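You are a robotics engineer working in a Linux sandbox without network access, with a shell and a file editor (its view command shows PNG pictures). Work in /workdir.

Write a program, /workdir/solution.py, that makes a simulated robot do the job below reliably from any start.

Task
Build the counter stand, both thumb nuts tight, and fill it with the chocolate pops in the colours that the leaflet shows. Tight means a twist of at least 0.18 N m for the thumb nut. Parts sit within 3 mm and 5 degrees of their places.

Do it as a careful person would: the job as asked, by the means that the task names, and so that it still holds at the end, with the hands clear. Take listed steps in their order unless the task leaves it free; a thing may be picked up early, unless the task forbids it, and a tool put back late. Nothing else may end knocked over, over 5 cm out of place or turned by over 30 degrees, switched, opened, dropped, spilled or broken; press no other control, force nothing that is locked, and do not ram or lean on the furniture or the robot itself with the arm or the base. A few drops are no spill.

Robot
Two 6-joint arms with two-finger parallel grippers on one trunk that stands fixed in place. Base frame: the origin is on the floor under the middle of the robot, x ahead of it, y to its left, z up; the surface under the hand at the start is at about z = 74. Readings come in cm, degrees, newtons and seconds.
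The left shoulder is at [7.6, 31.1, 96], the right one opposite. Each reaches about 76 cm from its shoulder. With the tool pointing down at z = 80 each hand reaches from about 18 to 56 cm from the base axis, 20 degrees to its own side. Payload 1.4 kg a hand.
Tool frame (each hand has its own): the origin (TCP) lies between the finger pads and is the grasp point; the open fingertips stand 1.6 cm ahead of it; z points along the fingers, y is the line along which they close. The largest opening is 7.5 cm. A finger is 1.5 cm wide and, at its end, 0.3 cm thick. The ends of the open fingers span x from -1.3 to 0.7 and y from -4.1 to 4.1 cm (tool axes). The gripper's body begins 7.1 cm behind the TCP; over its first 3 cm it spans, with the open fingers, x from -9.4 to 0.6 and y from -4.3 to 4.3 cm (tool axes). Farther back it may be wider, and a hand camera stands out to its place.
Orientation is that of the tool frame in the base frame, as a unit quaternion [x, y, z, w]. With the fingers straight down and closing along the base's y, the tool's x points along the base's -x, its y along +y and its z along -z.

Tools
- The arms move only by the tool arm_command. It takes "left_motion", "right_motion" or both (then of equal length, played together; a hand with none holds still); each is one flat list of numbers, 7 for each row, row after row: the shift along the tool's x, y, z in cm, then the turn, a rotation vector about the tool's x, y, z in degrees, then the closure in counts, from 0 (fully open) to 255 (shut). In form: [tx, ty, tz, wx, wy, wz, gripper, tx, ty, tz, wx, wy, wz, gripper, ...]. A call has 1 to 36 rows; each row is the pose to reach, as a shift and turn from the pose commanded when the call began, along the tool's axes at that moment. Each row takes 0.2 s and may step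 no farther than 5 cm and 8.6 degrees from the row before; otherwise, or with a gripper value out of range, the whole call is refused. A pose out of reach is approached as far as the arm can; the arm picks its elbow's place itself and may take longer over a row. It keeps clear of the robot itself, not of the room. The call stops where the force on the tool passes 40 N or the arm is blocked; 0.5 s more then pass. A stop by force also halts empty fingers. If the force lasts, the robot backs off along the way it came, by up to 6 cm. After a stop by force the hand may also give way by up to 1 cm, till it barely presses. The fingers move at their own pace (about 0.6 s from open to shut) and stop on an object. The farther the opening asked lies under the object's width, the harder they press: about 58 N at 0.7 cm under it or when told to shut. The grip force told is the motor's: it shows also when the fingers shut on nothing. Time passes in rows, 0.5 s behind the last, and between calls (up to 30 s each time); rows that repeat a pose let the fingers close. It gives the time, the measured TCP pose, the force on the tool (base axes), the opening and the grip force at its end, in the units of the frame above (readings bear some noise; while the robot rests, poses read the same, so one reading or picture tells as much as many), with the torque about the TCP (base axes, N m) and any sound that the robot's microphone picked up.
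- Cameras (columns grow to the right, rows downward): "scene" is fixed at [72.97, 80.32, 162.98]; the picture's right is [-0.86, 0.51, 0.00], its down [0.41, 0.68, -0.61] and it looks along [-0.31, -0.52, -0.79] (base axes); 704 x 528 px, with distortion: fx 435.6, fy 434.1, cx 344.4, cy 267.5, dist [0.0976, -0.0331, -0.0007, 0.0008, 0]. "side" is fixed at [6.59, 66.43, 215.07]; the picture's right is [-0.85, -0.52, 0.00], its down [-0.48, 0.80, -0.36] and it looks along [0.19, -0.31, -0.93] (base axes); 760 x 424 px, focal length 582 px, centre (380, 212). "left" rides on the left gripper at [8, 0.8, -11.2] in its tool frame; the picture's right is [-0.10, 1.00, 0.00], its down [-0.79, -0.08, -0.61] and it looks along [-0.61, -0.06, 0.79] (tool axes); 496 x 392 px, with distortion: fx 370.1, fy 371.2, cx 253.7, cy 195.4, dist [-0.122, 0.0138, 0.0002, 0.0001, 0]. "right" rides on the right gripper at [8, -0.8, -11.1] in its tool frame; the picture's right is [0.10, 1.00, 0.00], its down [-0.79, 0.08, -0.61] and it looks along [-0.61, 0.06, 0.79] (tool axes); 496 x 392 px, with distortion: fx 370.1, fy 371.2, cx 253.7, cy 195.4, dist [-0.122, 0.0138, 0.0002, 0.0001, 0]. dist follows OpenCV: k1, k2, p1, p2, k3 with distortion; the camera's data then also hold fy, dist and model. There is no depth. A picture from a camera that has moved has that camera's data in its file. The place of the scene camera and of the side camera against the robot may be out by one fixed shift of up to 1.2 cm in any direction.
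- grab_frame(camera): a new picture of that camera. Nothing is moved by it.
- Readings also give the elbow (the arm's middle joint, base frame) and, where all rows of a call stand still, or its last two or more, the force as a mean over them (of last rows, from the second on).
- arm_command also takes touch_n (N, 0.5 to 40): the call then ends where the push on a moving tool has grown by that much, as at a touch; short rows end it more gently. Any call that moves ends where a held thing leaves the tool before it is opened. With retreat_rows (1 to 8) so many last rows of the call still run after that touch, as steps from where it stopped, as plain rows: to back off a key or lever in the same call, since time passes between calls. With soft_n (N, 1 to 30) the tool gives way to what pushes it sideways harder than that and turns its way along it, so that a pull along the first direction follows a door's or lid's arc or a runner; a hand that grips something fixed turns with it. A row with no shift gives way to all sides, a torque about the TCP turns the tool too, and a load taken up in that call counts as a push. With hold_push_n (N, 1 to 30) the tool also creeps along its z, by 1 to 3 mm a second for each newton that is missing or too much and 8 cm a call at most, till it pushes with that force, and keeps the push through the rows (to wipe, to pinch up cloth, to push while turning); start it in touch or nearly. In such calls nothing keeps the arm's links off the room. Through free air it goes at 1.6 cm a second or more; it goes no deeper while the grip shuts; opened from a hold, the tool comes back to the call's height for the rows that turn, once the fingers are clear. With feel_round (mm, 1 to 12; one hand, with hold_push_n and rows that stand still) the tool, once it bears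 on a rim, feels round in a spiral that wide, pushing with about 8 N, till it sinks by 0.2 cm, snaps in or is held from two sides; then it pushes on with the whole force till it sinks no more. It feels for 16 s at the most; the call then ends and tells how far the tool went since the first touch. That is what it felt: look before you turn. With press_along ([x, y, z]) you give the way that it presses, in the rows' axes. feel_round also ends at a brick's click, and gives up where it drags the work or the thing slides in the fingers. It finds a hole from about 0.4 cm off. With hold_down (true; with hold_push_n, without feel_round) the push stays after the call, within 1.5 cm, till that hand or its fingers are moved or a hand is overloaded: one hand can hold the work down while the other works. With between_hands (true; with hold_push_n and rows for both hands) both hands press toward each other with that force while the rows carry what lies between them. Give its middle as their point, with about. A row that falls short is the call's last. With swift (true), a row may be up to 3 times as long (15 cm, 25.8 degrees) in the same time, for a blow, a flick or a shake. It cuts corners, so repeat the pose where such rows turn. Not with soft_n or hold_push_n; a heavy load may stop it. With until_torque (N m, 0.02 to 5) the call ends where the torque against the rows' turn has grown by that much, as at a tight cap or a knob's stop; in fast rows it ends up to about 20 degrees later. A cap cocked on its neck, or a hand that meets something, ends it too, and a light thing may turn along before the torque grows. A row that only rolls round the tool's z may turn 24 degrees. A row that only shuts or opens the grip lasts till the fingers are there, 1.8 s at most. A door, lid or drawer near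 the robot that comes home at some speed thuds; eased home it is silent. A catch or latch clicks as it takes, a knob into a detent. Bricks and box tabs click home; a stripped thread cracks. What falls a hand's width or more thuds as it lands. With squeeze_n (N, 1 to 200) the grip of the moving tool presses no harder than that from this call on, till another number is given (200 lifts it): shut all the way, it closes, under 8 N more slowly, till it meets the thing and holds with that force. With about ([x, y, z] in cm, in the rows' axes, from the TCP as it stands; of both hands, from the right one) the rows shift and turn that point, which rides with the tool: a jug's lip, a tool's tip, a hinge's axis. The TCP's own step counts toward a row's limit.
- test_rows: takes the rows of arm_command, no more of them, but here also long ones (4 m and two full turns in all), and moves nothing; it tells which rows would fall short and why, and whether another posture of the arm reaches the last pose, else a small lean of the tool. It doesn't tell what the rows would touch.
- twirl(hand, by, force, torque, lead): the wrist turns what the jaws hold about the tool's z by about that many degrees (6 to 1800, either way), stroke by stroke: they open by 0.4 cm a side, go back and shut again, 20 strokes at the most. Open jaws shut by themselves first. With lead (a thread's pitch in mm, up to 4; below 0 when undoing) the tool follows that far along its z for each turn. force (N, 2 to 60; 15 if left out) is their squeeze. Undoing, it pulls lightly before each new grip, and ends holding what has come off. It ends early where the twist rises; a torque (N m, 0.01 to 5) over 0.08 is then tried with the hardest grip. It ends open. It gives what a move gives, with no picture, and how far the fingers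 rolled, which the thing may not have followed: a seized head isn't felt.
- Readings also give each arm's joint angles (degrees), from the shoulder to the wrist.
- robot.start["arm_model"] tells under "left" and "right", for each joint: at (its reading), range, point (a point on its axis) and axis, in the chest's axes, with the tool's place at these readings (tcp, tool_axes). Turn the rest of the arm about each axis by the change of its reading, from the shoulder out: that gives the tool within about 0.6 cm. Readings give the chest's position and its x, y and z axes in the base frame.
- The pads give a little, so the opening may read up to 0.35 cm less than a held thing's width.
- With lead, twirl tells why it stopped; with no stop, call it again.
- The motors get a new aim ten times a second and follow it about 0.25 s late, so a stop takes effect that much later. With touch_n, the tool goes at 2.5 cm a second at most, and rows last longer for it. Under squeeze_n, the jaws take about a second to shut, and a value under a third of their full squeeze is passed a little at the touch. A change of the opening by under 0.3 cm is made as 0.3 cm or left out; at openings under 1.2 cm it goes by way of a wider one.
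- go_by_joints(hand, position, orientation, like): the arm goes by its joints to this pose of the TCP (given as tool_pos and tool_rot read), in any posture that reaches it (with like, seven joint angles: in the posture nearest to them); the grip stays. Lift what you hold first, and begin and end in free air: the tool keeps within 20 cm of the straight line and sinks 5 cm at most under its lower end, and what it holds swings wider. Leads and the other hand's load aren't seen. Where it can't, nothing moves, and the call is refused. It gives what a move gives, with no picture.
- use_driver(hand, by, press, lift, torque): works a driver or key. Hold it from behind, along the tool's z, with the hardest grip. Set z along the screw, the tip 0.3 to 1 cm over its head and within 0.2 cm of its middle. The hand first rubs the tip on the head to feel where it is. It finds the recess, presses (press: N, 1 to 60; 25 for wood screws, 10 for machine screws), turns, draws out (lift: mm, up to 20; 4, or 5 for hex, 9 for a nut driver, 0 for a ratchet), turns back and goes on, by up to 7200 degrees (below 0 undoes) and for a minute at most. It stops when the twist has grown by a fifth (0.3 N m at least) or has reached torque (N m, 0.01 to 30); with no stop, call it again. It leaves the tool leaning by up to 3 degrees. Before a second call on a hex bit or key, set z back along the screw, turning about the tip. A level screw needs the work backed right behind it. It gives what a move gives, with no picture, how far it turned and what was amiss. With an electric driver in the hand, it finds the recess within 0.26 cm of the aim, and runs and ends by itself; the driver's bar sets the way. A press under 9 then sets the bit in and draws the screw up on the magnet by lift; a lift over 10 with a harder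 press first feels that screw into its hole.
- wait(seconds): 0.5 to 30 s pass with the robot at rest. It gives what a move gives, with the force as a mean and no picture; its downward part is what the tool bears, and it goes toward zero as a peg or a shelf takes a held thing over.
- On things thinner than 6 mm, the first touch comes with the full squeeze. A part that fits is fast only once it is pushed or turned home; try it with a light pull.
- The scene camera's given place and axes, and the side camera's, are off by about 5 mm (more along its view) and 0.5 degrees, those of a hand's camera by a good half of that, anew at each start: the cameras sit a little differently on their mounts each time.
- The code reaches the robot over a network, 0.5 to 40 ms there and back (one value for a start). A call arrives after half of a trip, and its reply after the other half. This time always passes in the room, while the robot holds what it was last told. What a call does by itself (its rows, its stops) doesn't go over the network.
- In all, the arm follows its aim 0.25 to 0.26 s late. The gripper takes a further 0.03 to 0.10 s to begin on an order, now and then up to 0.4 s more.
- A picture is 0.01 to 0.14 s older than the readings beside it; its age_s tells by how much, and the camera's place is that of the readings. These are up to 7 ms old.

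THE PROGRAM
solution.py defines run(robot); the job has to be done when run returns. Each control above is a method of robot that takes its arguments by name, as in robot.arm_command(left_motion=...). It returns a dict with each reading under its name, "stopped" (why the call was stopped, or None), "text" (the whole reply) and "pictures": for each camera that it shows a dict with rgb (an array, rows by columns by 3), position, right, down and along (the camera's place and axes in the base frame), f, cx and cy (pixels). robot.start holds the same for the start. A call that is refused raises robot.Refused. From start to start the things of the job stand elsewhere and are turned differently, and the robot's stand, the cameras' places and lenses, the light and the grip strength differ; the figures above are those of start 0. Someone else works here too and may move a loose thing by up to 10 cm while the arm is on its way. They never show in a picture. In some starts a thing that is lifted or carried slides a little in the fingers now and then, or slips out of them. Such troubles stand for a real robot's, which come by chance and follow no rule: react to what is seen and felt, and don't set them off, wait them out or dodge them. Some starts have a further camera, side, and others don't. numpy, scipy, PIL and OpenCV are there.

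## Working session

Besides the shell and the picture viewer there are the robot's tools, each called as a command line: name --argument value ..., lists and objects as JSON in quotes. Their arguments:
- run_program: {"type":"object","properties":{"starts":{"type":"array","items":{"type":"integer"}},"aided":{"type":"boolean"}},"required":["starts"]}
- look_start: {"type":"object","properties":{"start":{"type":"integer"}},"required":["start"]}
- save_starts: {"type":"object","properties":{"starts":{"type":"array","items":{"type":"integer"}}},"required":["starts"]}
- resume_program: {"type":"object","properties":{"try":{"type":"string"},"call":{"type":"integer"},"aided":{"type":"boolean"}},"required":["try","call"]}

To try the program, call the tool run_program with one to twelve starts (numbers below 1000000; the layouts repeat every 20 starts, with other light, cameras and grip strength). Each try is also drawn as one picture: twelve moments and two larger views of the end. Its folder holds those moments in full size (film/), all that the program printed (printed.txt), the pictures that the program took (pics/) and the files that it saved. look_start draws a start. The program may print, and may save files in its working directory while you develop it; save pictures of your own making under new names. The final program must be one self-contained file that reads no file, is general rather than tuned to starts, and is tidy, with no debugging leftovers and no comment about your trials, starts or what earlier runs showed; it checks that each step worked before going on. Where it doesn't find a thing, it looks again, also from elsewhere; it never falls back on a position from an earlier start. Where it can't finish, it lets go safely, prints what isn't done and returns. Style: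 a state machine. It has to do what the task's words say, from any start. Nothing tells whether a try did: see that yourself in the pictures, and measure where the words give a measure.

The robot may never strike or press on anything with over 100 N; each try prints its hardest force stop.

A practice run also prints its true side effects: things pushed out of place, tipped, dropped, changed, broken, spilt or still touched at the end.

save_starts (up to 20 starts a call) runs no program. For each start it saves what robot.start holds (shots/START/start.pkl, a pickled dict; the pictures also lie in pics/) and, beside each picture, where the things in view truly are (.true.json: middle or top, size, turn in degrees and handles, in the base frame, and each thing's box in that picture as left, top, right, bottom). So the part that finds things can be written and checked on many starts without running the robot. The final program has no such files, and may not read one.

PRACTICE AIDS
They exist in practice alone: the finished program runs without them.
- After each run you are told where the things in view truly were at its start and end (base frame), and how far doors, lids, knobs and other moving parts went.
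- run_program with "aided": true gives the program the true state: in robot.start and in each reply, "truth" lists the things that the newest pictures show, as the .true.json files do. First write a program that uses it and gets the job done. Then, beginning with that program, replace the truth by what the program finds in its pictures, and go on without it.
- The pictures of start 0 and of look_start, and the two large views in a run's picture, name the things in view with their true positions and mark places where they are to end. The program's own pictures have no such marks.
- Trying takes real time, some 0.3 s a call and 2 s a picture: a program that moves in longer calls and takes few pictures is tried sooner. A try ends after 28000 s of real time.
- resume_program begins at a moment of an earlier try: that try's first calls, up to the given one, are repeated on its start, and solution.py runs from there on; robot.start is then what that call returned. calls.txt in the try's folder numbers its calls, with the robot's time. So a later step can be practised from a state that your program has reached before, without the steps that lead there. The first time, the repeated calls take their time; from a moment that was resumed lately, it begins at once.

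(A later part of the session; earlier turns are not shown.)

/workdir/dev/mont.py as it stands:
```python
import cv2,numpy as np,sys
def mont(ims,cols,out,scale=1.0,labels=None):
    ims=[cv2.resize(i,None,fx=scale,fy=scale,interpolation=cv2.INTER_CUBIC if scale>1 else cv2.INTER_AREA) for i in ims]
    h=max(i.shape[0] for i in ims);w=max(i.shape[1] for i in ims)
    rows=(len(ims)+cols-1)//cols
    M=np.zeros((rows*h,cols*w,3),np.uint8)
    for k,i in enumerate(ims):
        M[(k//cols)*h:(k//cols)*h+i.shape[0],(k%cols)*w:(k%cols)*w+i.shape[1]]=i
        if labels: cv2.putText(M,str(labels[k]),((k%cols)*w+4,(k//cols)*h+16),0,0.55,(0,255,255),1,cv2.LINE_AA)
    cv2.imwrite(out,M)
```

run_program --starts '[120,141,142,143,126,128,129,130,131,132,134,139]' --aided true

```text
start 120: the program ran to its end; ended at 1561 s after 971 calls; force stops 0; side effects: none; picture: runs/021_start120/film.png
truly, at the start (base frame, cm): stand base middle [44.3, 21.6, 78.7], turned -89.0 degrees; stand shelf middle [31.0, 20.0, 76.6], turned -90.0 degrees; wooden pillar middle [40.0, 44.7, 76.5], turned -98.0 degrees; wooden pillar middle [49.5, 1.6, 76.5], turned 83.0 degrees; milk chocolate pop middle [26.1, 38.2, 74.9], turned 176.0 degrees; white chocolate pop middle [57.2, 2.5, 74.9], turned -149.0 degrees; ruby chocolate pop middle [27.7, -1.5, 74.9], turned 34.0 degrees; milk chocolate pop middle [44.9, 68.0, 74.9], turned 52.0 degrees; white chocolate pop middle [32.0, 63.6, 74.9], turned 128.0 degrees; ruby chocolate pop middle [41.8, -21.9, 77.2], turned 38.0 degrees; milk chocolate pop middle [26.6, 47.0, 74.9], turned -122.0 degrees; white chocolate pop middle [54.8, 48.4, 74.9], turned 152.0 degrees; ruby chocolate pop middle [48.0, -23.7,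 74.9], turned -79.0 degrees; thumb nut middle [63.6, 51.2, 74.8], turned -52.0 degrees; thumb nut middle [44.0, 0.0, 74.8], turned 163.0 degrees; drying block middle [38.7, -16.8, 75.3], turned -95.0 degrees
truly, at the end (base frame, cm): stand base middle [44.0, 21.5, 78.7], turned -89.0 degrees; stand shelf middle [48.2, 21.5, 82.6], turned -89.0 degrees; wooden pillar middle [48.1, 34.0, 78.7], turned -126.0 degrees; wooden pillar middle [48.4, 9.1, 78.7], turned 94.0 degrees; milk chocolate pop middle [40.2, 15.8, 80.6], turned 39.0 degrees; white chocolate pop middle [47.9, 18.6, 86.6], turned -11.0 degrees; ruby chocolate pop middle [48.4, 29.9, 86.6], turned 149.0 degrees; milk chocolate pop middle [39.6, 31.9, 80.7], turned 15.0 degrees; white chocolate pop middle [39.6, 10.8, 80.6], turned 99.0 degrees; ruby chocolate pop middle [47.9, 13.5, 86.6], turned -155.0 degrees; milk chocolate pop middle [48.5, 24.2, 86.6], turned 108.0 degrees; white chocolate pop middle [39.6, 26.9, 80.7], turned 43.0 degrees; ruby chocolate pop middle [39.4, 21.4, 80.6], turned 179.0 degrees; thumb nut middle [48.4, 9.0, 83.0], turned -92.0 degrees; thumb nut middle [48.1, 34.0, 83.0], turned -175.0 degrees; drying block middle [41.5, 52.5, 75.3], turned -90.0 degrees
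put: the stand is not where it was
The stand is built and filled.

start 141: the program ran to its end; ended at 2126 s after 1367 calls; force stops 0; side effects: none; picture: runs/021_start141/film.png
truly, at the start (base frame, cm): stand base middle [48.9, 12.3, 78.7], turned -87.0 degrees; stand shelf middle [34.6, 11.4, 76.6], turned -92.0 degrees; wooden pillar middle [63.1, 26.2, 76.5], turned 59.0 degrees; wooden pillar middle [43.1, -32.2, 76.5], turned 123.0 degrees; milk chocolate pop middle [31.3, 43.5, 74.9], turned -176.0 degrees; white chocolate pop middle [56.8, -11.0, 74.9], turned 146.0 degrees; ruby chocolate pop middle [33.7, -29.8, 74.9], turned -129.0 degrees; milk chocolate pop middle [58.7, 54.9, 74.9], turned -31.0 degrees; white chocolate pop middle [34.9, 31.8, 74.9], turned -109.0 degrees; ruby chocolate pop middle [35.8, -12.4, 74.9], turned 76.0 degrees; milk chocolate pop middle [61.1, 35.0, 74.9], turned -80.0 degrees; white chocolate pop middle [63.3, 13.1, 74.9], turned -41.0 degrees; ruby chocolate pop middle [63.3, -1.4, 74.9], turned -70.0 degrees; thumb nut middle [41.1, 54.9, 74.8], turned -143.0 degrees; thumb nut middle [45.4, -9.3, 74.8], turned 123.0 degrees; drying block middle [46.5, 42.5, 75.3], turned -90.0 degrees
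truly, at the end (base frame, cm): stand base middle [49.3, 12.3, 78.7], turned -88.0 degrees; stand shelf middle [53.6, 12.4, 82.6], turned 92.0 degrees; wooden pillar middle [53.1, 24.9, 78.7], turned 52.0 degrees; wooden pillar middle [54.0, 0.0, 78.7], turned -144.0 degrees; milk chocolate pop middle [45.0, 22.7, 80.7], turned 57.0 degrees; white chocolate pop middle [45.2, 1.5, 80.6], turned -150.0 degrees; ruby chocolate pop middle [52.9, 20.5, 86.6], turned 0.0 degrees; milk chocolate pop middle [45.5, 7.0, 80.6], turned 128.0 degrees; white chocolate pop middle [53.6, 9.3, 86.6], turned -14.0 degrees; ruby chocolate pop middle [54.2, 4.1, 86.6], turned 105.0 degrees; milk chocolate pop middle [53.8, 14.8, 86.6], turned -1.0 degrees; white chocolate pop middle [44.8, 17.2, 80.7], turned -16.0 degrees; ruby chocolate pop middle [44.8, 12.0, 80.6], turned 88.0 degrees; thumb nut middle [54.0, -0.1, 83.0], turned 179.0 degrees; thumb nut middle [53.1, 24.9, 83.0], turned 137.0 degrees; drying block middle [46.5, 42.5, 75.3], turned -90.0 degrees
put: the milk does not sit in its place
set_down: the milk is not where it was
pick: the fingers did not close on the white
The stand is built and filled.

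start 142: the program ran to its end; ended at 1091 s after 655 calls; force stops 0; side effects: none; picture: runs/021_start142/film.png
truly, at the start (base frame, cm): stand base middle [50.8, 20.6, 78.7], turned -90.0 degrees; stand shelf middle [34.4, 15.0, 76.6], turned -92.0 degrees; wooden pillar middle [61.3, 7.0, 76.5], turned -102.0 degrees; wooden pillar middle [51.3, -22.5, 76.5], turned -75.0 degrees; milk chocolate pop middle [64.5, 28.7, 75.4], turned -63.0 degrees; white chocolate pop middle [36.7, -5.0, 74.9], turned 118.0 degrees; ruby chocolate pop middle [36.5, -26.0, 74.9], turned -94.0 degrees; milk chocolate pop middle [62.0, 40.9, 74.9], turned -99.0 degrees; white chocolate pop middle [32.4, 45.4, 74.9], turned 72.0 degrees; ruby chocolate pop middle [53.2, -5.0, 75.0], turned 42.0 degrees; milk chocolate pop middle [56.7, 47.3, 74.9], turned -101.0 degrees; white chocolate pop middle [48.5, 42.1, 74.9], turned -85.0 degrees; ruby chocolate pop middle [32.7, -19.2, 74.9], turned -137.0 degrees; thumb nut middle [75.4, 45.5, 74.8], turned 127.0 degrees; thumb nut middle [57.3, -3.6, 74.8], turned 40.0 degrees; drying block middle [46.5, -12.5, 75.3], turned -90.0 degrees
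truly, at the end (base frame, cm): stand base middle [50.8, 20.8, 78.7], turned -91.0 degrees; stand shelf middle [55.0, 20.8, 82.6], turned 89.0 degrees; wooden pillar middle [55.1, 33.2, 78.7], turned -84.0 degrees; wooden pillar middle [54.9, 8.3, 78.7], turned -5.0 degrees; milk chocolate pop middle [40.9, 67.4, 74.9], turned -96.0 degrees; white chocolate pop middle [36.7, -5.0, 74.9], turned 118.0 degrees; ruby chocolate pop middle [36.5, -26.0, 74.9], turned -94.0 degrees; milk chocolate pop middle [62.0, 40.9, 74.9], turned -99.0 degrees; white chocolate pop middle [32.4, 45.4, 74.9], turned 72.0 degrees; ruby chocolate pop middle [53.2, -5.0, 75.0], turned 42.0 degrees; milk chocolate pop middle [56.7, 47.3, 74.9], turned -101.0 degrees; white chocolate pop middle [48.5, 42.1, 74.9], turned -85.0 degrees; ruby chocolate pop middle [32.7, -19.2, 74.9], turned -137.0 degrees; thumb nut middle [55.1, 33.2, 83.0], turned 130.0 degrees; thumb nut middle [57.3, -3.6, 74.8], turned 40.0 degrees; drying block middle [46.5, -12.5, 75.3], turned -90.0 degrees
put: the shelf is not seen in the hand
put: the shelf is not seen in the hand
put: the shelf is not seen in the hand
pick: the nut is not where it was
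pick: the nut is not where it was

start 143: the program ran to its end; ended at 1365 s after 832 calls; force stops 0; side effects: pop milk is still touched; picture: runs/021_start143/film.png
truly, at the start (base frame, cm): stand base middle [42.5, 28.5, 78.7], turned -91.0 degrees; stand shelf middle [27.7, 27.9, 76.6], turned 90.0 degrees; wooden pillar middle [59.8, 46.5, 76.5], turned -28.0 degrees; wooden pillar middle [36.2, -20.0, 76.5], turned -98.0 degrees; milk chocolate pop middle [37.3, 49.6, 74.9], turned 52.0 degrees; white chocolate pop middle [31.5, 6.7, 74.9], turned -90.0 degrees; ruby chocolate pop middle [47.7, -14.8, 74.9], turned -96.0 degrees; milk chocolate pop middle [56.8, 35.4, 74.9], turned 76.0 degrees; white chocolate pop middle [33.0, 78.0, 74.9], turned -144.0 degrees; ruby chocolate pop middle [62.8, 6.2, 74.9], turned -84.0 degrees; milk chocolate pop middle [45.9, 76.6, 74.9], turned -72.0 degrees; white chocolate pop middle [59.3, 57.5, 74.9], turned 94.0 degrees; ruby chocolate pop middle [55.3, 25.4, 74.9], turned -160.0 degrees; thumb nut middle [56.4, 70.7, 74.8], turned 176.0 degrees; thumb nut middle [40.2, 9.4, 74.8], turned 96.0 degrees; drying block middle [43.5, -4.7, 75.3], turned -86.0 degrees
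truly, at the end (base frame, cm): stand base middle [42.4, 28.5, 78.7], turned -91.0 degrees; stand shelf middle [46.6, 28.4, 82.6], turned -91.0 degrees; wooden pillar middle [46.9, 40.8, 78.7], turned -9.0 degrees; wooden pillar middle [46.4, 15.9, 78.7], turned -60.0 degrees; milk chocolate pop middle [38.6, 39.0, 80.6], turned 53.0 degrees; white chocolate pop middle [46.2, 25.7, 86.6], turned 45.0 degrees; ruby chocolate pop middle [47.7, -14.8, 74.9], turned -96.0 degrees; milk chocolate pop middle [33.5, 73.5, 78.0], turned -98.0 degrees; white chocolate pop middle [37.8, 18.1, 80.6], turned 156.0 degrees; ruby chocolate pop middle [46.5, 20.2, 86.7], turned -5.0 degrees; milk chocolate pop middle [46.6, 30.8, 86.6], turned 6.0 degrees; white chocolate pop middle [59.3, 57.5, 74.9], turned 94.0 degrees; ruby chocolate pop middle [47.0, 36.2, 86.6], turned 27.0 degrees; thumb nut middle [46.3, 15.9, 83.0], turned 57.0 degrees; thumb nut middle [46.9, 40.9, 83.0], turned 115.0 degrees; drying block middle [41.5, 62.5, 75.3], turned -90.0 degrees
set_down: the milk is not seen in the hand
set_down: the milk is not seen in the hand
set_down: the milk is not seen in the hand
set_down: the milk is not seen in the hand
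set_down: the milk is not seen in the hand

start 126: the program ran to its end; ended at 1598 s after 980 calls; force stops 0; side effects: pop white is still touched; picture: runs/021_start126/film.png
truly, at the start (base frame, cm): stand base middle [48.0, 29.3, 78.7], turned -90.0 degrees; stand shelf middle [34.9, 26.0, 76.6], turned -84.0 degrees; wooden pillar middle [58.9, 37.8, 76.5], turned 8.0 degrees; wooden pillar middle [45.6, -23.9, 76.5], turned -63.0 degrees; milk chocolate pop middle [59.7, 30.8, 74.9], turned 15.0 degrees; white chocolate pop middle [63.7, 1.2, 74.9], turned 7.0 degrees; ruby chocolate pop middle [62.5, 14.9, 74.9], turned -58.0 degrees; milk chocolate pop middle [40.8, 47.9, 76.2], turned -150.0 degrees; white chocolate pop middle [46.0, 73.3, 74.9], turned 9.0 degrees; ruby chocolate pop middle [38.6, -1.1, 74.9], turned -101.0 degrees; milk chocolate pop middle [72.4, 54.3, 74.9], turned 9.0 degrees; white chocolate pop middle [66.5, 53.9, 74.9], turned -140.0 degrees; ruby chocolate pop middle [48.3, -15.7, 74.9], turned -88.0 degrees; thumb nut middle [29.4, 48.7, 74.8], turned 9.0 degrees; thumb nut middle [47.5, 7.1, 74.8], turned -116.0 degrees; drying block middle [46.5, -7.5, 75.3], turned -90.0 degrees
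truly, at the end (base frame, cm): stand base middle [48.3, 29.4, 78.7], turned -90.0 degrees; stand shelf middle [52.5, 29.5, 82.6], turned -90.0 degrees; wooden pillar middle [52.5, 41.9, 78.7], turned 8.0 degrees; wooden pillar middle [52.6, 16.9, 78.7], turned -53.0 degrees; milk chocolate pop middle [52.4, 31.8, 86.6], turned 14.0 degrees; white chocolate pop middle [44.2, 18.4, 80.7], turned 71.0 degrees; ruby chocolate pop middle [52.4, 37.9, 86.6], turned 180.0 degrees; milk chocolate pop middle [44.0, 39.8, 80.6], turned -90.0 degrees; white chocolate pop middle [52.2, 26.9, 86.6], turned 62.0 degrees; ruby chocolate pop middle [38.6, -1.1, 74.9], turned -101.0 degrees; milk chocolate pop middle [43.9, 23.9, 80.7], turned 3.0 degrees; white chocolate pop middle [41.7, 6.0, 80.4], turned 95.0 degrees; ruby chocolate pop middle [52.7, 21.0, 86.6], turned 3.0 degrees; thumb nut middle [52.5, 16.9, 83.0], turned -142.0 degrees; thumb nut middle [52.5, 41.9, 83.0], turned -81.0 degrees; drying block middle [46.5, -7.5, 75.3], turned -90.0 degrees
put: the milk is not seen in the hand
put: the milk is not seen in the hand
pick: the milk is not where it was
set_down: the white is not seen in the hand
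recover: no place to look from

start 128: the program ran to its end; ended at 1614 s after 1007 calls; force stops 0; side effects: pop milk is still touched; picture: runs/021_start128/film.png
truly, at the start (base frame, cm): stand base middle [50.0, 16.2, 78.7], turned -97.0 degrees; stand shelf middle [34.5, 15.7, 76.6], turned -97.0 degrees; wooden pillar middle [37.9, 33.4, 76.5], turned -137.0 degrees; wooden pillar middle [65.2, 10.4, 76.5], turned -57.0 degrees; milk chocolate pop middle [52.0, 59.7, 74.9], turned 119.0 degrees; white chocolate pop middle [62.6, -2.0, 74.9], turned 174.0 degrees; ruby chocolate pop middle [37.9, -5.7, 74.9], turned -14.0 degrees; milk chocolate pop middle [65.1, 46.0, 74.9], turned -99.0 degrees; white chocolate pop middle [41.6, 60.9, 74.9], turned 17.0 degrees; ruby chocolate pop middle [30.4, -9.1, 74.9], turned -22.0 degrees; milk chocolate pop middle [54.2, 53.9, 74.9], turned 86.0 degrees; white chocolate pop middle [36.1, 33.9, 77.7], turned 97.0 degrees; ruby chocolate pop middle [45.7, -35.3, 74.9], turned -174.0 degrees; thumb nut middle [74.4, 54.2, 74.8], turned -153.0 degrees; thumb nut middle [67.2, -17.0, 74.8], turned -141.0 degrees; drying block middle [45.9, 44.3, 75.3], turned -85.0 degrees
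truly, at the end (base frame, cm): stand base middle [50.2, 16.2, 78.7], turned -98.0 degrees; stand shelf middle [54.4, 15.7, 82.6], turned -98.0 degrees; wooden pillar middle [52.5, 3.3, 78.7], turned -12.0 degrees; wooden pillar middle [56.2, 28.0, 78.7], turned -15.0 degrees; milk chocolate pop middle [52.3, 60.0, 78.3], turned 119.0 degrees; white chocolate pop middle [44.4, 6.5, 80.7], turned 145.0 degrees; ruby chocolate pop middle [55.2, 23.8, 86.6], turned 19.0 degrees; milk chocolate pop middle [54.6, 18.1, 86.6], turned 1.0 degrees; white chocolate pop middle [53.8, 12.7, 86.6], turned -2.0 degrees; ruby chocolate pop middle [30.4, -9.1, 74.9], turned -22.0 degrees; milk chocolate pop middle [54.2, 53.9, 74.9], turned 86.0 degrees; white chocolate pop middle [36.1, 33.9, 77.7], turned 97.0 degrees; ruby chocolate pop middle [53.0, 8.0, 86.6], turned -161.0 degrees; thumb nut middle [52.5, 3.3, 83.0], turned 173.0 degrees; thumb nut middle [56.1, 28.0, 83.0], turned -117.0 degrees; drying block middle [45.9, 44.3, 75.3], turned -85.0 degrees
pick: the milk is not seen in the hand
set_down: the milk is not seen in the hand
set_down: the milk is not seen in the hand
set_down: the milk is not seen in the hand
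set_down: the milk is not seen in the hand

start 129: the program ran to its end; ended at 805 s after 528 calls; force stops 0; side effects: none; picture: runs/021_start129/film.png
truly, at the start (base frame, cm): stand base middle [55.0, 13.2, 78.7], turned -92.0 degrees; stand shelf middle [42.9, 14.8, 76.6], turned -88.0 degrees; wooden pillar middle [69.6, 25.0, 76.5], turned -121.0 degrees; wooden pillar middle [48.8, -30.2, 76.5], turned -160.0 degrees; milk chocolate pop middle [73.8, 49.1, 74.9], turned -167.0 degrees; white chocolate pop middle [70.3, -9.7, 74.9], turned -137.0 degrees; ruby chocolate pop middle [40.5, -31.9, 74.9], turned -179.0 degrees; milk chocolate pop middle [54.7, 34.8, 74.9], turned -65.0 degrees; white chocolate pop middle [58.9, 62.0, 74.9], turned 16.0 degrees; ruby chocolate pop middle [68.5, 12.3, 74.9], turned 85.0 degrees; milk chocolate pop middle [44.3, 37.9, 74.9], turned -157.0 degrees; white chocolate pop middle [51.7, 50.1, 79.1], turned -35.0 degrees; ruby chocolate pop middle [36.5, -4.4, 74.9], turned -8.0 degrees; thumb nut middle [37.7, 34.1, 74.8], turned -36.0 degrees; thumb nut middle [48.9, -8.0, 74.8], turned -141.0 degrees; drying block middle [51.5, 47.5, 75.3], turned -90.0 degrees
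truly, at the end (base frame, cm): stand base middle [54.9, 13.4, 78.7], turned -91.0 degrees; stand shelf middle [59.2, 13.4, 82.6], turned -91.0 degrees; wooden pillar middle [59.4, 25.8, 78.7], turned -50.0 degrees; wooden pillar middle [59.0, 0.8, 78.7], turned -171.0 degrees; milk chocolate pop middle [73.8, 49.1, 74.9], turned -167.0 degrees; white chocolate pop middle [70.3, -9.7, 74.9], turned -137.0 degrees; ruby chocolate pop middle [40.5, -31.9, 74.9], turned -179.0 degrees; milk chocolate pop middle [55.8, 36.2, 74.9], turned -77.0 degrees; white chocolate pop middle [58.9, 62.0, 74.9], turned 16.0 degrees; ruby chocolate pop middle [43.5, 69.4, 74.9], turned -121.0 degrees; milk chocolate pop middle [44.3, 37.9, 74.9], turned -157.0 degrees; white chocolate pop middle [51.7, 50.1, 79.1], turned -35.0 degrees; ruby chocolate pop middle [36.5, -4.4, 74.9], turned -8.0 degrees; thumb nut middle [59.4, 25.8, 83.0], turned 33.0 degrees; thumb nut middle [48.9, -8.0, 74.8], turned -141.0 degrees; shelf rest middle [42.9, 14.8, 74.6], turned -88.0 degrees
pick: the pillar is not where it was
pick: the shelf is not seen in the hand
screw: the nut is not seen on its rod
recover: the nut does not sit in its place
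put: the nut does not sit in its place

start 130: the program did not end by itself; ended at 118 s after 80 calls; force stops 0; side effects: none; picture: runs/021_start130/film.png
truly, at the start (base frame, cm): stand base middle [50.3, 7.6, 78.7], turned -89.0 degrees; stand shelf middle [37.9, 11.1, 76.6], turned -91.0 degrees; wooden pillar middle [62.5, 34.8, 76.5], turned -145.0 degrees; wooden pillar middle [40.5, -32.8, 76.5], turned 156.0 degrees; milk chocolate pop middle [62.6, 20.0, 74.9], turned 171.0 degrees; white chocolate pop middle [32.0, -8.6, 74.9], turned 120.0 degrees; ruby chocolate pop middle [31.7, -14.6, 74.8], turned 104.0 degrees; milk chocolate pop middle [34.8, 33.0, 74.9], turned -134.0 degrees; white chocolate pop middle [71.5, 43.2, 74.9], turned -122.0 degrees; ruby chocolate pop middle [64.2, 4.7, 74.9], turned -123.0 degrees; milk chocolate pop middle [50.2, 51.7, 75.0], turned -178.0 degrees; white chocolate pop middle [52.0, 30.4, 74.9], turned 33.0 degrees; ruby chocolate pop middle [30.6, -27.3, 74.7], turned 47.0 degrees; thumb nut middle [37.3, 51.1, 74.8], turned 108.0 degrees; thumb nut middle [58.3, -13.0, 74.8], turned 12.0 degrees; drying block middle [46.5, -22.5, 75.3], turned -90.0 degrees
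truly, at the end (base frame, cm): stand base middle [50.3, 7.6, 78.7], turned -89.0 degrees; stand shelf middle [37.9, 11.1, 76.6], turned -91.0 degrees; wooden pillar middle [62.5, 34.8, 76.5], turned -145.0 degrees; wooden pillar middle [40.5, -32.8, 76.5], turned 156.0 degrees; milk chocolate pop middle [62.6, 20.0, 74.9], turned 171.0 degrees; white chocolate pop middle [32.0, -8.6, 74.9], turned 120.0 degrees; ruby chocolate pop middle [31.7, -14.6, 74.8], turned 104.0 degrees; milk chocolate pop middle [34.8, 33.0, 74.9], turned -134.0 degrees; white chocolate pop middle [71.5, 43.2, 74.9], turned -122.0 degrees; ruby chocolate pop middle [64.2, 4.7, 74.9], turned -123.0 degrees; milk chocolate pop middle [50.2, 51.7, 75.0], turned -178.0 degrees; white chocolate pop middle [52.0, 30.4, 74.9], turned 33.0 degrees; ruby chocolate pop middle [30.6, -27.3, 74.7], turned 47.0 degrees; thumb nut middle [37.3, 51.1, 74.8], turned 108.0 degrees; thumb nut middle [58.3, -13.0, 74.8], turned 12.0 degrees; drying block middle [46.5, 42.5, 75.3], turned -90.0 degrees

start 131: the program did not end by itself; ended at 119 s after 82 calls; force stops 0; side effects: none; picture: runs/021_start131/film.png
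truly, at the start (base frame, cm): stand base middle [37.8, 32.0, 78.7], turned 90.0 degrees; stand shelf middle [25.6, 36.5, 76.6], turned -89.0 degrees; wooden pillar middle [54.4, 49.3, 76.5], turned 22.0 degrees; wooden pillar middle [53.3, -8.0, 76.5], turned 9.0 degrees; milk chocolate pop middle [68.9, 56.9, 74.9], turned -149.0 degrees; white chocolate pop middle [20.9, 13.5, 74.7], turned 92.0 degrees; ruby chocolate pop middle [52.1, 22.0, 74.9], turned 69.0 degrees; milk chocolate pop middle [54.8, 37.3, 74.9], turned -54.0 degrees; white chocolate pop middle [57.5, 72.5, 74.9], turned -173.0 degrees; ruby chocolate pop middle [40.8, -4.5, 74.9], turned -88.0 degrees; milk chocolate pop middle [23.8, 58.7, 74.9], turned 50.0 degrees; white chocolate pop middle [46.5, 78.0, 74.9], turned -135.0 degrees; ruby chocolate pop middle [53.5, 8.5, 74.9], turned -107.0 degrees; thumb nut middle [66.1, 67.6, 74.8], turned 139.0 degrees; thumb nut middle [24.2, -9.9, 74.8], turned -50.0 degrees; drying block middle [42.4, 3.5, 75.3], turned -93.0 degrees
truly, at the end (base frame, cm): stand base middle [37.8, 32.0, 78.7], turned 90.0 degrees; stand shelf middle [25.6, 36.5, 76.6], turned -89.0 degrees; wooden pillar middle [54.4, 49.3, 76.5], turned 22.0 degrees; wooden pillar middle [53.3, -8.0, 76.5], turned 9.0 degrees; milk chocolate pop middle [68.9, 56.9, 74.9], turned -149.0 degrees; white chocolate pop middle [20.9, 13.5, 74.7], turned 92.0 degrees; ruby chocolate pop middle [52.1, 22.0, 74.9], turned 69.0 degrees; milk chocolate pop middle [54.8, 37.3, 74.9], turned -54.0 degrees; white chocolate pop middle [57.5, 72.5, 74.9], turned -173.0 degrees; ruby chocolate pop middle [40.8, -4.5, 74.9], turned -88.0 degrees; milk chocolate pop middle [23.8, 58.7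, 74.9], turned 50.0 degrees; white chocolate pop middle [46.5, 78.0, 74.9], turned -135.0 degrees; ruby chocolate pop middle [53.5, 8.5, 74.9], turned -107.0 degrees; thumb nut middle [66.1, 67.6, 74.8], turned 139.0 degrees; thumb nut middle [24.2, -9.9, 74.8], turned -50.0 degrees; drying block middle [36.5, 67.5, 75.3], turned -90.0 degrees

start 132: the program ran to its end; ended at 1704 s after 1044 calls; force stops 0; side effects: pop white is still touched; picture: runs/021_start132/film.png
truly, at the start (base frame, cm): stand base middle [49.8, 29.9, 78.7], turned -80.0 degrees; stand shelf middle [31.0, 33.7, 76.6], turned -90.0 degrees; wooden pillar middle [50.2, 50.0, 76.5], turned -143.0 degrees; wooden pillar middle [58.1, 3.6, 76.5], turned 178.0 degrees; milk chocolate pop middle [46.3, 56.5, 74.9], turned 80.0 degrees; white chocolate pop middle [25.7, -5.3, 74.9], turned 178.0 degrees; ruby chocolate pop middle [51.4, -15.0, 74.9], turned 69.0 degrees; milk chocolate pop middle [60.0, 70.3, 74.9], turned 44.0 degrees; white chocolate pop middle [40.6, 76.7, 74.9], turned 138.0 degrees; ruby chocolate pop middle [48.3, 7.7, 74.9], turned 76.0 degrees; milk chocolate pop middle [58.2, 56.2, 74.9], turned -137.0 degrees; white chocolate pop middle [39.2, 49.8, 74.9], turned 99.0 degrees; ruby chocolate pop middle [40.2, -18.2, 74.9], turned 1.0 degrees; thumb nut middle [36.8, 43.4, 74.8], turned -41.0 degrees; thumb nut middle [39.7, 9.9, 74.8], turned -173.0 degrees; drying block middle [41.5, -2.5, 75.3], turned -90.0 degrees
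truly, at the end (base frame, cm): stand base middle [49.7, 29.7, 78.7], turned -80.0 degrees; stand shelf middle [53.8, 30.4, 82.6], turned -80.0 degrees; wooden pillar middle [51.6, 42.8, 78.7], turned -137.0 degrees; wooden pillar middle [56.1, 18.2, 78.7], turned -162.0 degrees; milk chocolate pop middle [53.6, 32.9, 86.6], turned -19.0 degrees; white chocolate pop middle [54.0, 28.1, 86.6], turned 177.0 degrees; ruby chocolate pop middle [45.5, 28.6, 80.6], turned 104.0 degrees; milk chocolate pop middle [43.5, 39.3, 80.6], turned -12.0 degrees; white chocolate pop middle [41.9, -17.3, 80.6], turned -63.0 degrees; ruby chocolate pop middle [51.9, 38.3, 86.6], turned 48.0 degrees; milk chocolate pop middle [46.7, 23.9, 80.7], turned 137.0 degrees; white chocolate pop middle [47.2, 18.2, 80.7], turned 34.0 degrees; ruby chocolate pop middle [55.4, 22.8, 86.6], turned 155.0 degrees; thumb nut middle [56.0, 18.2, 83.0], turned -98.0 degrees; thumb nut middle [51.5, 42.8, 83.0], turned -77.0 degrees; drying block middle [41.5, -2.5, 75.3], turned -90.0 degrees
pick: the milk is not seen in the hand
set_down: the milk is not where it was
pick: the white is not seen in the hand
set_down: the white is not seen in the hand
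recover: no place to look from

start 134: the program ran to its end; ended at 1600 s after 991 calls; force stops 0; side effects: pop milk is still touched; picture: runs/021_start134/film.png
truly, at the start (base frame, cm): stand base middle [49.0, 25.0, 78.7], turned -90.0 degrees; stand shelf middle [37.1, 23.2, 76.6], turned -87.0 degrees; wooden pillar middle [59.1, 16.7, 76.5], turned 66.0 degrees; wooden pillar middle [50.9, 3.0, 76.5], turned 19.0 degrees; milk chocolate pop middle [46.6, 48.3, 74.9], turned 101.0 degrees; white chocolate pop middle [40.1, -20.9, 74.9], turned 111.0 degrees; ruby chocolate pop middle [51.4, -19.5, 74.9], turned 60.0 degrees; milk chocolate pop middle [63.5, 27.2, 74.9], turned -172.0 degrees; white chocolate pop middle [33.8, 44.5, 74.9], turned 121.0 degrees; ruby chocolate pop middle [47.7, -13.0, 74.9], turned -110.0 degrees; milk chocolate pop middle [76.2, 48.7, 74.9], turned 52.0 degrees; white chocolate pop middle [66.2, 44.5, 74.9], turned -177.0 degrees; ruby chocolate pop middle [68.0, -15.5, 74.9], turned -65.0 degrees; thumb nut middle [48.0, 71.1, 74.8], turned 69.0 degrees; thumb nut middle [44.0, 4.9, 74.8], turned 173.0 degrees; drying block middle [48.3, -6.3, 75.3], turned -93.0 degrees
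truly, at the end (base frame, cm): stand base middle [48.6, 24.9, 78.7], turned -90.0 degrees; stand shelf middle [52.7, 24.8, 82.6], turned 90.0 degrees; wooden pillar middle [52.7, 12.3, 78.7], turned 66.0 degrees; wooden pillar middle [52.9, 37.4, 78.7], turned 61.0 degrees; milk chocolate pop middle [44.5, 19.2, 80.7], turned 29.0 degrees; white chocolate pop middle [44.0, 13.8, 80.6], turned 115.0 degrees; ruby chocolate pop middle [52.4, 32.9, 86.6], turned 120.0 degrees; milk chocolate pop middle [52.9, 27.8, 86.6], turned 164.0 degrees; white chocolate pop middle [53.0, 22.3, 86.6], turned 114.0 degrees; ruby chocolate pop middle [47.7, -13.0, 74.9], turned -110.0 degrees; milk chocolate pop middle [36.8, 69.1, 77.2], turned -141.0 degrees; white chocolate pop middle [66.2, 44.5, 74.9], turned -177.0 degrees; ruby chocolate pop middle [52.9, 17.0, 86.6], turned -167.0 degrees; thumb nut middle [52.7, 12.3, 83.0], turned -19.0 degrees; thumb nut middle [52.9, 37.3, 83.0], turned 169.0 degrees; drying block middle [46.5, 57.5, 75.3], turned -90.0 degrees
drag: the milk is not where it was
drag: the milk is not where it was
pick: the milk is not seen in the hand
set_down: the milk is not seen in the hand
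set_down: the milk is not seen in the hand

start 139: the program ran to its end; ended at 1492 s after 951 calls; force stops 0; side effects: none; picture: runs/021_start139/film.png
truly, at the start (base frame, cm): stand base middle [44.0, 10.0, 78.7], turned -90.0 degrees; stand shelf middle [30.9, 14.6, 76.6], turned -96.0 degrees; wooden pillar middle [59.1, 18.2, 76.5], turned 6.0 degrees; wooden pillar middle [57.1, 7.3, 76.5], turned -27.0 degrees; milk chocolate pop middle [46.0, 56.7, 74.9], turned 79.0 degrees; white chocolate pop middle [26.8, -21.3, 74.9], turned -8.0 degrees; ruby chocolate pop middle [59.7, -3.6, 74.9], turned -168.0 degrees; milk chocolate pop middle [48.2, 35.8, 76.2], turned 17.0 degrees; white chocolate pop middle [31.1, 53.0, 74.9], turned 169.0 degrees; ruby chocolate pop middle [30.8, -11.3, 74.9], turned -56.0 degrees; milk chocolate pop middle [40.5, 54.8, 74.9], turned -67.0 degrees; white chocolate pop middle [64.5, 36.3, 74.9], turned -171.0 degrees; ruby chocolate pop middle [52.3, -9.0, 75.2], turned 27.0 degrees; thumb nut middle [57.4, 28.5, 74.8], turned 55.0 degrees; thumb nut middle [38.5, -11.3, 74.8], turned 164.0 degrees; drying block middle [41.5, -22.5, 75.3], turned -90.0 degrees
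truly, at the end (base frame, cm): stand base middle [44.0, 10.0, 78.7], turned -91.0 degrees; stand shelf middle [48.2, 9.8, 82.6], turned 89.0 degrees; wooden pillar middle [48.5, 22.4, 78.7], turned 11.0 degrees; wooden pillar middle [48.0, -2.7, 78.7], turned -48.0 degrees; milk chocolate pop middle [39.9, 4.3, 80.7], turned 2.0 degrees; white chocolate pop middle [40.2, 15.3, 80.7], turned 112.0 degrees; ruby chocolate pop middle [48.4, 1.7, 86.6], turned 129.0 degrees; milk chocolate pop middle [39.7, 21.0, 80.7], turned 53.0 degrees; white chocolate pop middle [39.9, -1.1, 80.6], turned 98.0 degrees; ruby chocolate pop middle [48.7, 18.0, 86.6], turned 104.0 degrees; milk chocolate pop middle [48.0, 12.3, 86.6], turned -11.0 degrees; white chocolate pop middle [47.9, 6.8, 86.6], turned -157.0 degrees; ruby chocolate pop middle [39.9, 9.7, 80.6], turned 57.0 degrees; thumb nut middle [48.0, -2.6, 83.0], turned -25.0 degrees; thumb nut middle [48.4, 22.4, 83.0], turned -174.0 degrees
The stand is built and filled.
```

```bash
cd /workdir/runs; for d in 021*; do echo $d $(stat -c %y $d/dbg.txt | cut -c12-19) $(grep END $d/dbg.txt); done; tail -n 3 021_start130/printed.txt 021_start131/printed.txt | cut -c1-200; for d in 021_start120 021_start139 021_start141; do grep SEEN $d/dbg.txt | grep -E "milk|ruby|white" | head -9 | sed 's/.*TRUE//' | sed 's/.*), \([0-9.]*\),.*/\1/' | tr '\n' ' '; echo; done
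```

```text
021_start120 06:36:45 [971 1561s] END cpu 95.58 MB 490
021_start126 06:39:36 [980 1598s] END cpu 138.03 MB 767
021_start128 06:38:53 [1007 1614s] END cpu 127.84 MB 577
021_start129 06:12:06 [528 805s] END cpu 102.54 MB 720
021_start130 05:54:28
021_start131 05:54:32
021_start132 06:42:47 [1044 1704s] END cpu 137.01 MB 718
021_start134 06:37:45 [991 1600s] END cpu 131.94 MB 685
021_start139 06:35:16 [951 1492s] END cpu 82.39 MB 726
021_start141 06:52:14 [1367 2126s] END cpu 187.02 MB 867
021_start142 06:22:00 [655 1090s] END cpu 97.92 MB 708
021_start143 06:32:29 [832 1365s] END cpu 101.52 MB 916
==> 021_start130/printed.txt <==

==> 021_start131/printed.txt <==
4 4 4 6 6 4 6 2 5 
4 4 3 4 4 6 5 6 4 
6 3 2 4 5 80 80 80 80 
```

View /workdir/runs/021_start139/film.png

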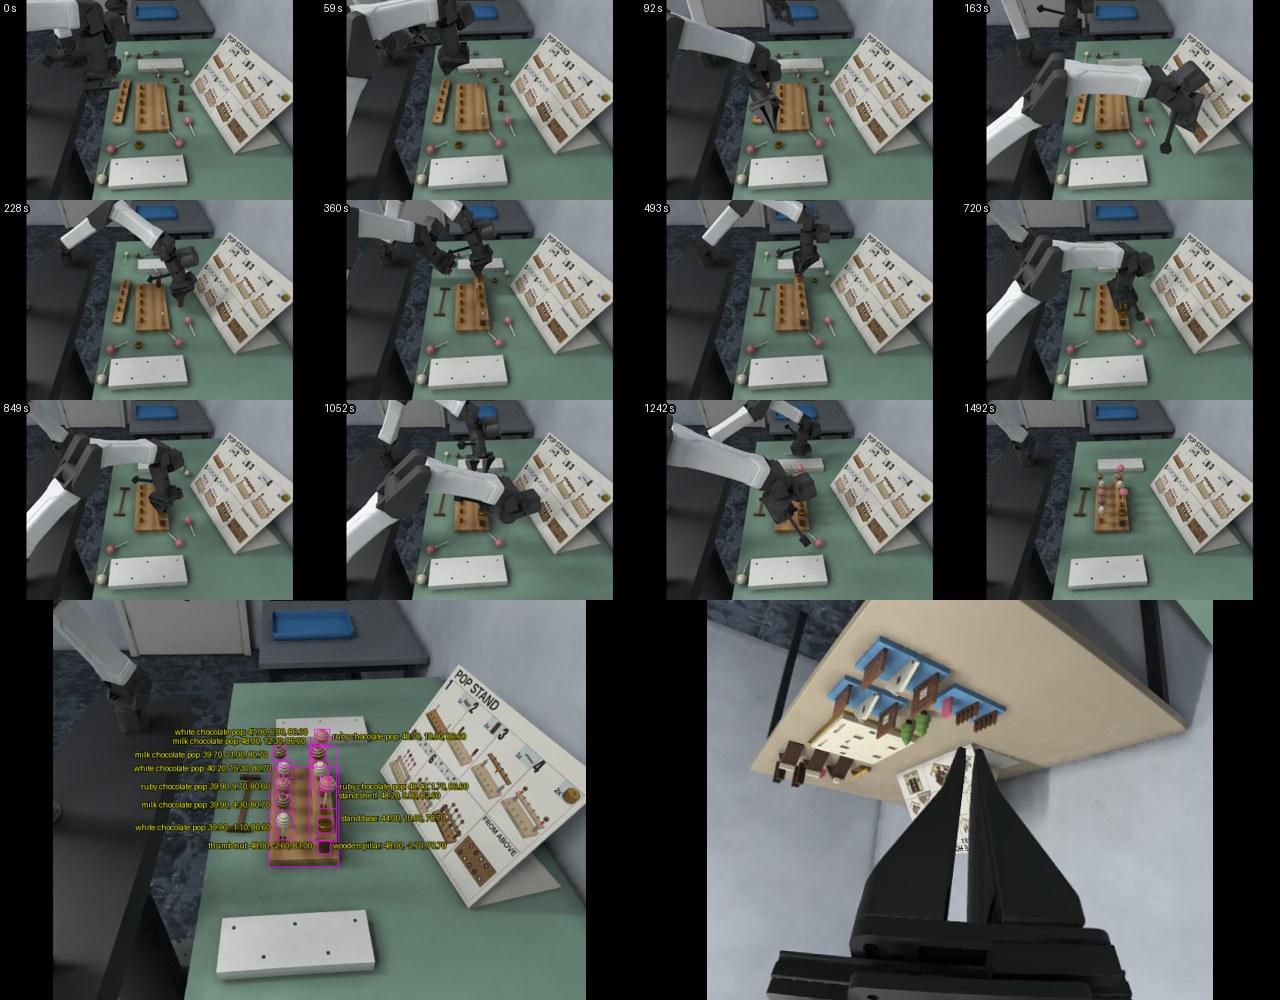

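```bash
cd /workdir/runs; grep -E "PRINT" 021*/dbg.txt | grep -v "is built" | sed 's/021_start//; s#/dbg.txt:# #; s/PRINT//' | awk '{k=$1; for(i=4;i<=NF;i++)k=k" "$i; if(k!=p)printf "\n%s", k; printf " %s",$2; p=k}'; echo; cat ../dev/show.py; cat ../dev/cs.py; cat ../dev/c1.py
```

```text
120 put: the stand is not where it was [187
126 put: the milk is not seen in the hand [671 [682
126 pick: the milk is not where it was [796
126 set_down: the white is not seen in the hand [978
126 recover: no place to look from [980
128 pick: the milk is not seen in the hand [975
128 set_down: the milk is not seen in the hand [983 [991 [999 [1007
129 pick: the pillar is not where it was [136
129 pick: the shelf is not seen in the hand [302
129 screw: the nut is not seen on its rod [389
129 recover: the nut does not sit in its place [416
129 put: the nut does not sit in its place [528
132 pick: the milk is not seen in the hand [900
132 set_down: the milk is not where it was [921
132 pick: the white is not seen in the hand [1031
132 set_down: the white is not seen in the hand [1042
132 recover: no place to look from [1044
134 drag: the milk is not where it was [97 [154
134 pick: the milk is not seen in the hand [975
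134 set_down: the milk is not seen in the hand [983 [991
141 put: the milk does not sit in its place [904
141 set_down: the milk is not where it was [1004
141 pick: the fingers did not close on the white [1174
142 put: the shelf is not seen in the hand [300 [311 [350
142 pick: the nut is not where it was [581 [655
143 set_down: the milk is not seen in the hand [800 [808 [816 [824 [832
import sys,glob,cv2
from mont import mont
F=[]
for a in sys.argv[3:]:
    r,p=a.split(':');
    for q in p.split(','): F+=sorted(glob.glob('/workdir/runs/%s/d%04d_*.jpg'%(r,int(q))))
mont([cv2.imread(f) for f in F],int(sys.argv[1]),'/workdir/v/a.png',float(sys.argv[2]),[f[-26:-4] for f in F])
"""cases: recorded refit calls"""
from lg import *
_L={}
def cases(run): return [dict(c,run=run) for c in pickle.load(open('/workdir/runs/%s/cases.pkl'%run,'rb'))]
def getlog(run):
    if run not in _L: _L[run]=log(run)
    return _L[run]
def pics(c):
    L=getlog(c['run']);P=[]
    for d in c['pics']:
        data=dict(L[d['n']][2]['pictures'][d['hand']]);data['rgb']=cv2.imdecode(data['rgb'],1)
        key=(c['run'],d['hand'])
        if key not in _L: _L[key]=Lens(data)
        lens=_L[key];lens.table_tones=d['tones']
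        p=Picture(data['rgb'],lens,d['hand'],d['q'],d['gap'],d['camera'],d['doubt']);p.blockers=d['blockers'];p.on_stand=d['on_stand'];P.append(p)
    return P
def true(c):
    """true pose (in the program's world) of the thing nearest to the expected one"""
    L=getlog(c['run']);n=c['n'];T=[t for r in L[max(n-2,0):n+1] for t in r[2].get('truth') or []][::-1]
    b=[t for r in L[n::-1] for t in r[2].get('truth') or [] if t['name']=='stand base'][0]
    S=flat(*b['centre'][:2],b['yaw']+90)
    if S[:3,0]@c['stand'][:3,0]<0: S=S@pose(rot(180*EZ))
    W=c['stand']@inv(S);O=[]
    for t in T:
        if c['kind'] in t['name']:
            O.append((apply(W,np.array(t['centre'],float)),t['tilt'],t['yaw']))
    pop=c['kind'] in FLAVOURS
    return min(O,key=lambda o:norm(o[0]-apply(c['T'],-2.95*EZ*pop))) if O else None
"""c1.py who runs...: refit recorded cases with the present code"""
from cs import *
import time
who=sys.argv[1];ims=[];bad=[]
for run in sys.argv[2:]:
  last=None
  for c in cases(run):
    w=c['who'][0]+('2' if len(c['pics'])>1 else '1')
    if w not in who.split(',') or c['n']==last or c['kind'] not in FLAVOURS: continue
    last=c['n'];P=pics(c);t=true(c);t0=time.time();T,m=refit(P,c['kind'],c['T'],*((spread([3,3,5],[.45]*3),22) if w=='find_again1' else (spread([3]*3,[.45,.45,.3]),18) if 'seen' in w else (c['doubt'],c['reach'])));dt=time.time()-t0
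    def err(T): return '%s %5.1f'%(apply(T,-2.95*EZ)-t[0],angle_between(T[:3,2],EZ)-t[1]) if t else '-'
    print(run[-3:],c['n'],w,c['kind'],'old %.2f'%c['result'][1],err(c['result'][0]),'| new %.2f'%m,err(T),*(['tip',apply(T,-STICK*EZ)-apply(c['T'],-STICK*EZ),t and t[1]] if 'seen' in w else []))
    for p in P:
        im=crop(p,[(SHAPES[c['kind']]+RINGS[c['kind']],T,(0,0,255))],T[:3,3],2.4,200);cv2.putText(im,'%s %d %.2f'%(run[-3:],c['n'],m),(3,14),0,.5,(0,255,255));ims.append(im)
mont(ims[:70],10,'/workdir/v/a.png',1);print(dt)
```

```bash
cd /workdir; ls; wc -l src/*; ls dev; ls runs | tail -20; free -m
```

```text
__pycache__
dev
pics
runs
shots
solution.py
src
start0
v
   289 src/p1.py
   395 src/p2.py
   296 src/p3.py
   355 src/p4.py
   215 src/p5.py
   251 src/p6.py
   373 src/p7.py
   228 src/p8.py
  2402 total
a1.py
a2.py
a3.py
a4.py
a5.py
a6.py
a7.py
a8.py
a9.py
build.sh
c1.py
cal.pkl
cam0.py
col.py
cs.py
dbg.py
dry.py
e1.py
e2.py
ed.py
err1.py
err2.py
fake.py
fit0.py
geo1.py
geo2.py
grip1.py
grip2.py
kin.py
l1.py
l2.py
l3.py
l4.py
l5.py
l6.py
l7.py
l8.py
lg.py
lib.py
m1.py
m10.py
m2.py
m3.py
m4.py
m5.py
m6.py
m7.py
m8.py
m9.py
mkw.py
mont.py
pl.py
plat.py
replay.py
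rp.py
sh.py
show.py
smoke.py
solution_.py
sv.py
t1.py
t2.py
t3.py
t4.py
t5.py
t6.py
tmp.py
top.py
truth.py
worlds.pkl
x1.py
x10.py
x11.py
x2.py
x3.py
x4.py
x5.py
x6.py
x7.py
x8.py
x9.py
xlib.py
zo.py
zoom.py
020_start130
020_start131
020_start132
020_start134
020_start139
020_start141
020_start142
020_start143
021_start120
021_start126
021_start128
021_start129
021_start130
021_start131
021_start132
021_start134
021_start139
021_start141
021_start142
021_start143
               total        used        free      shared  buff/cache   available
Mem:            3984         336        3558          13         323        3648
Swap:              0           0           0
```

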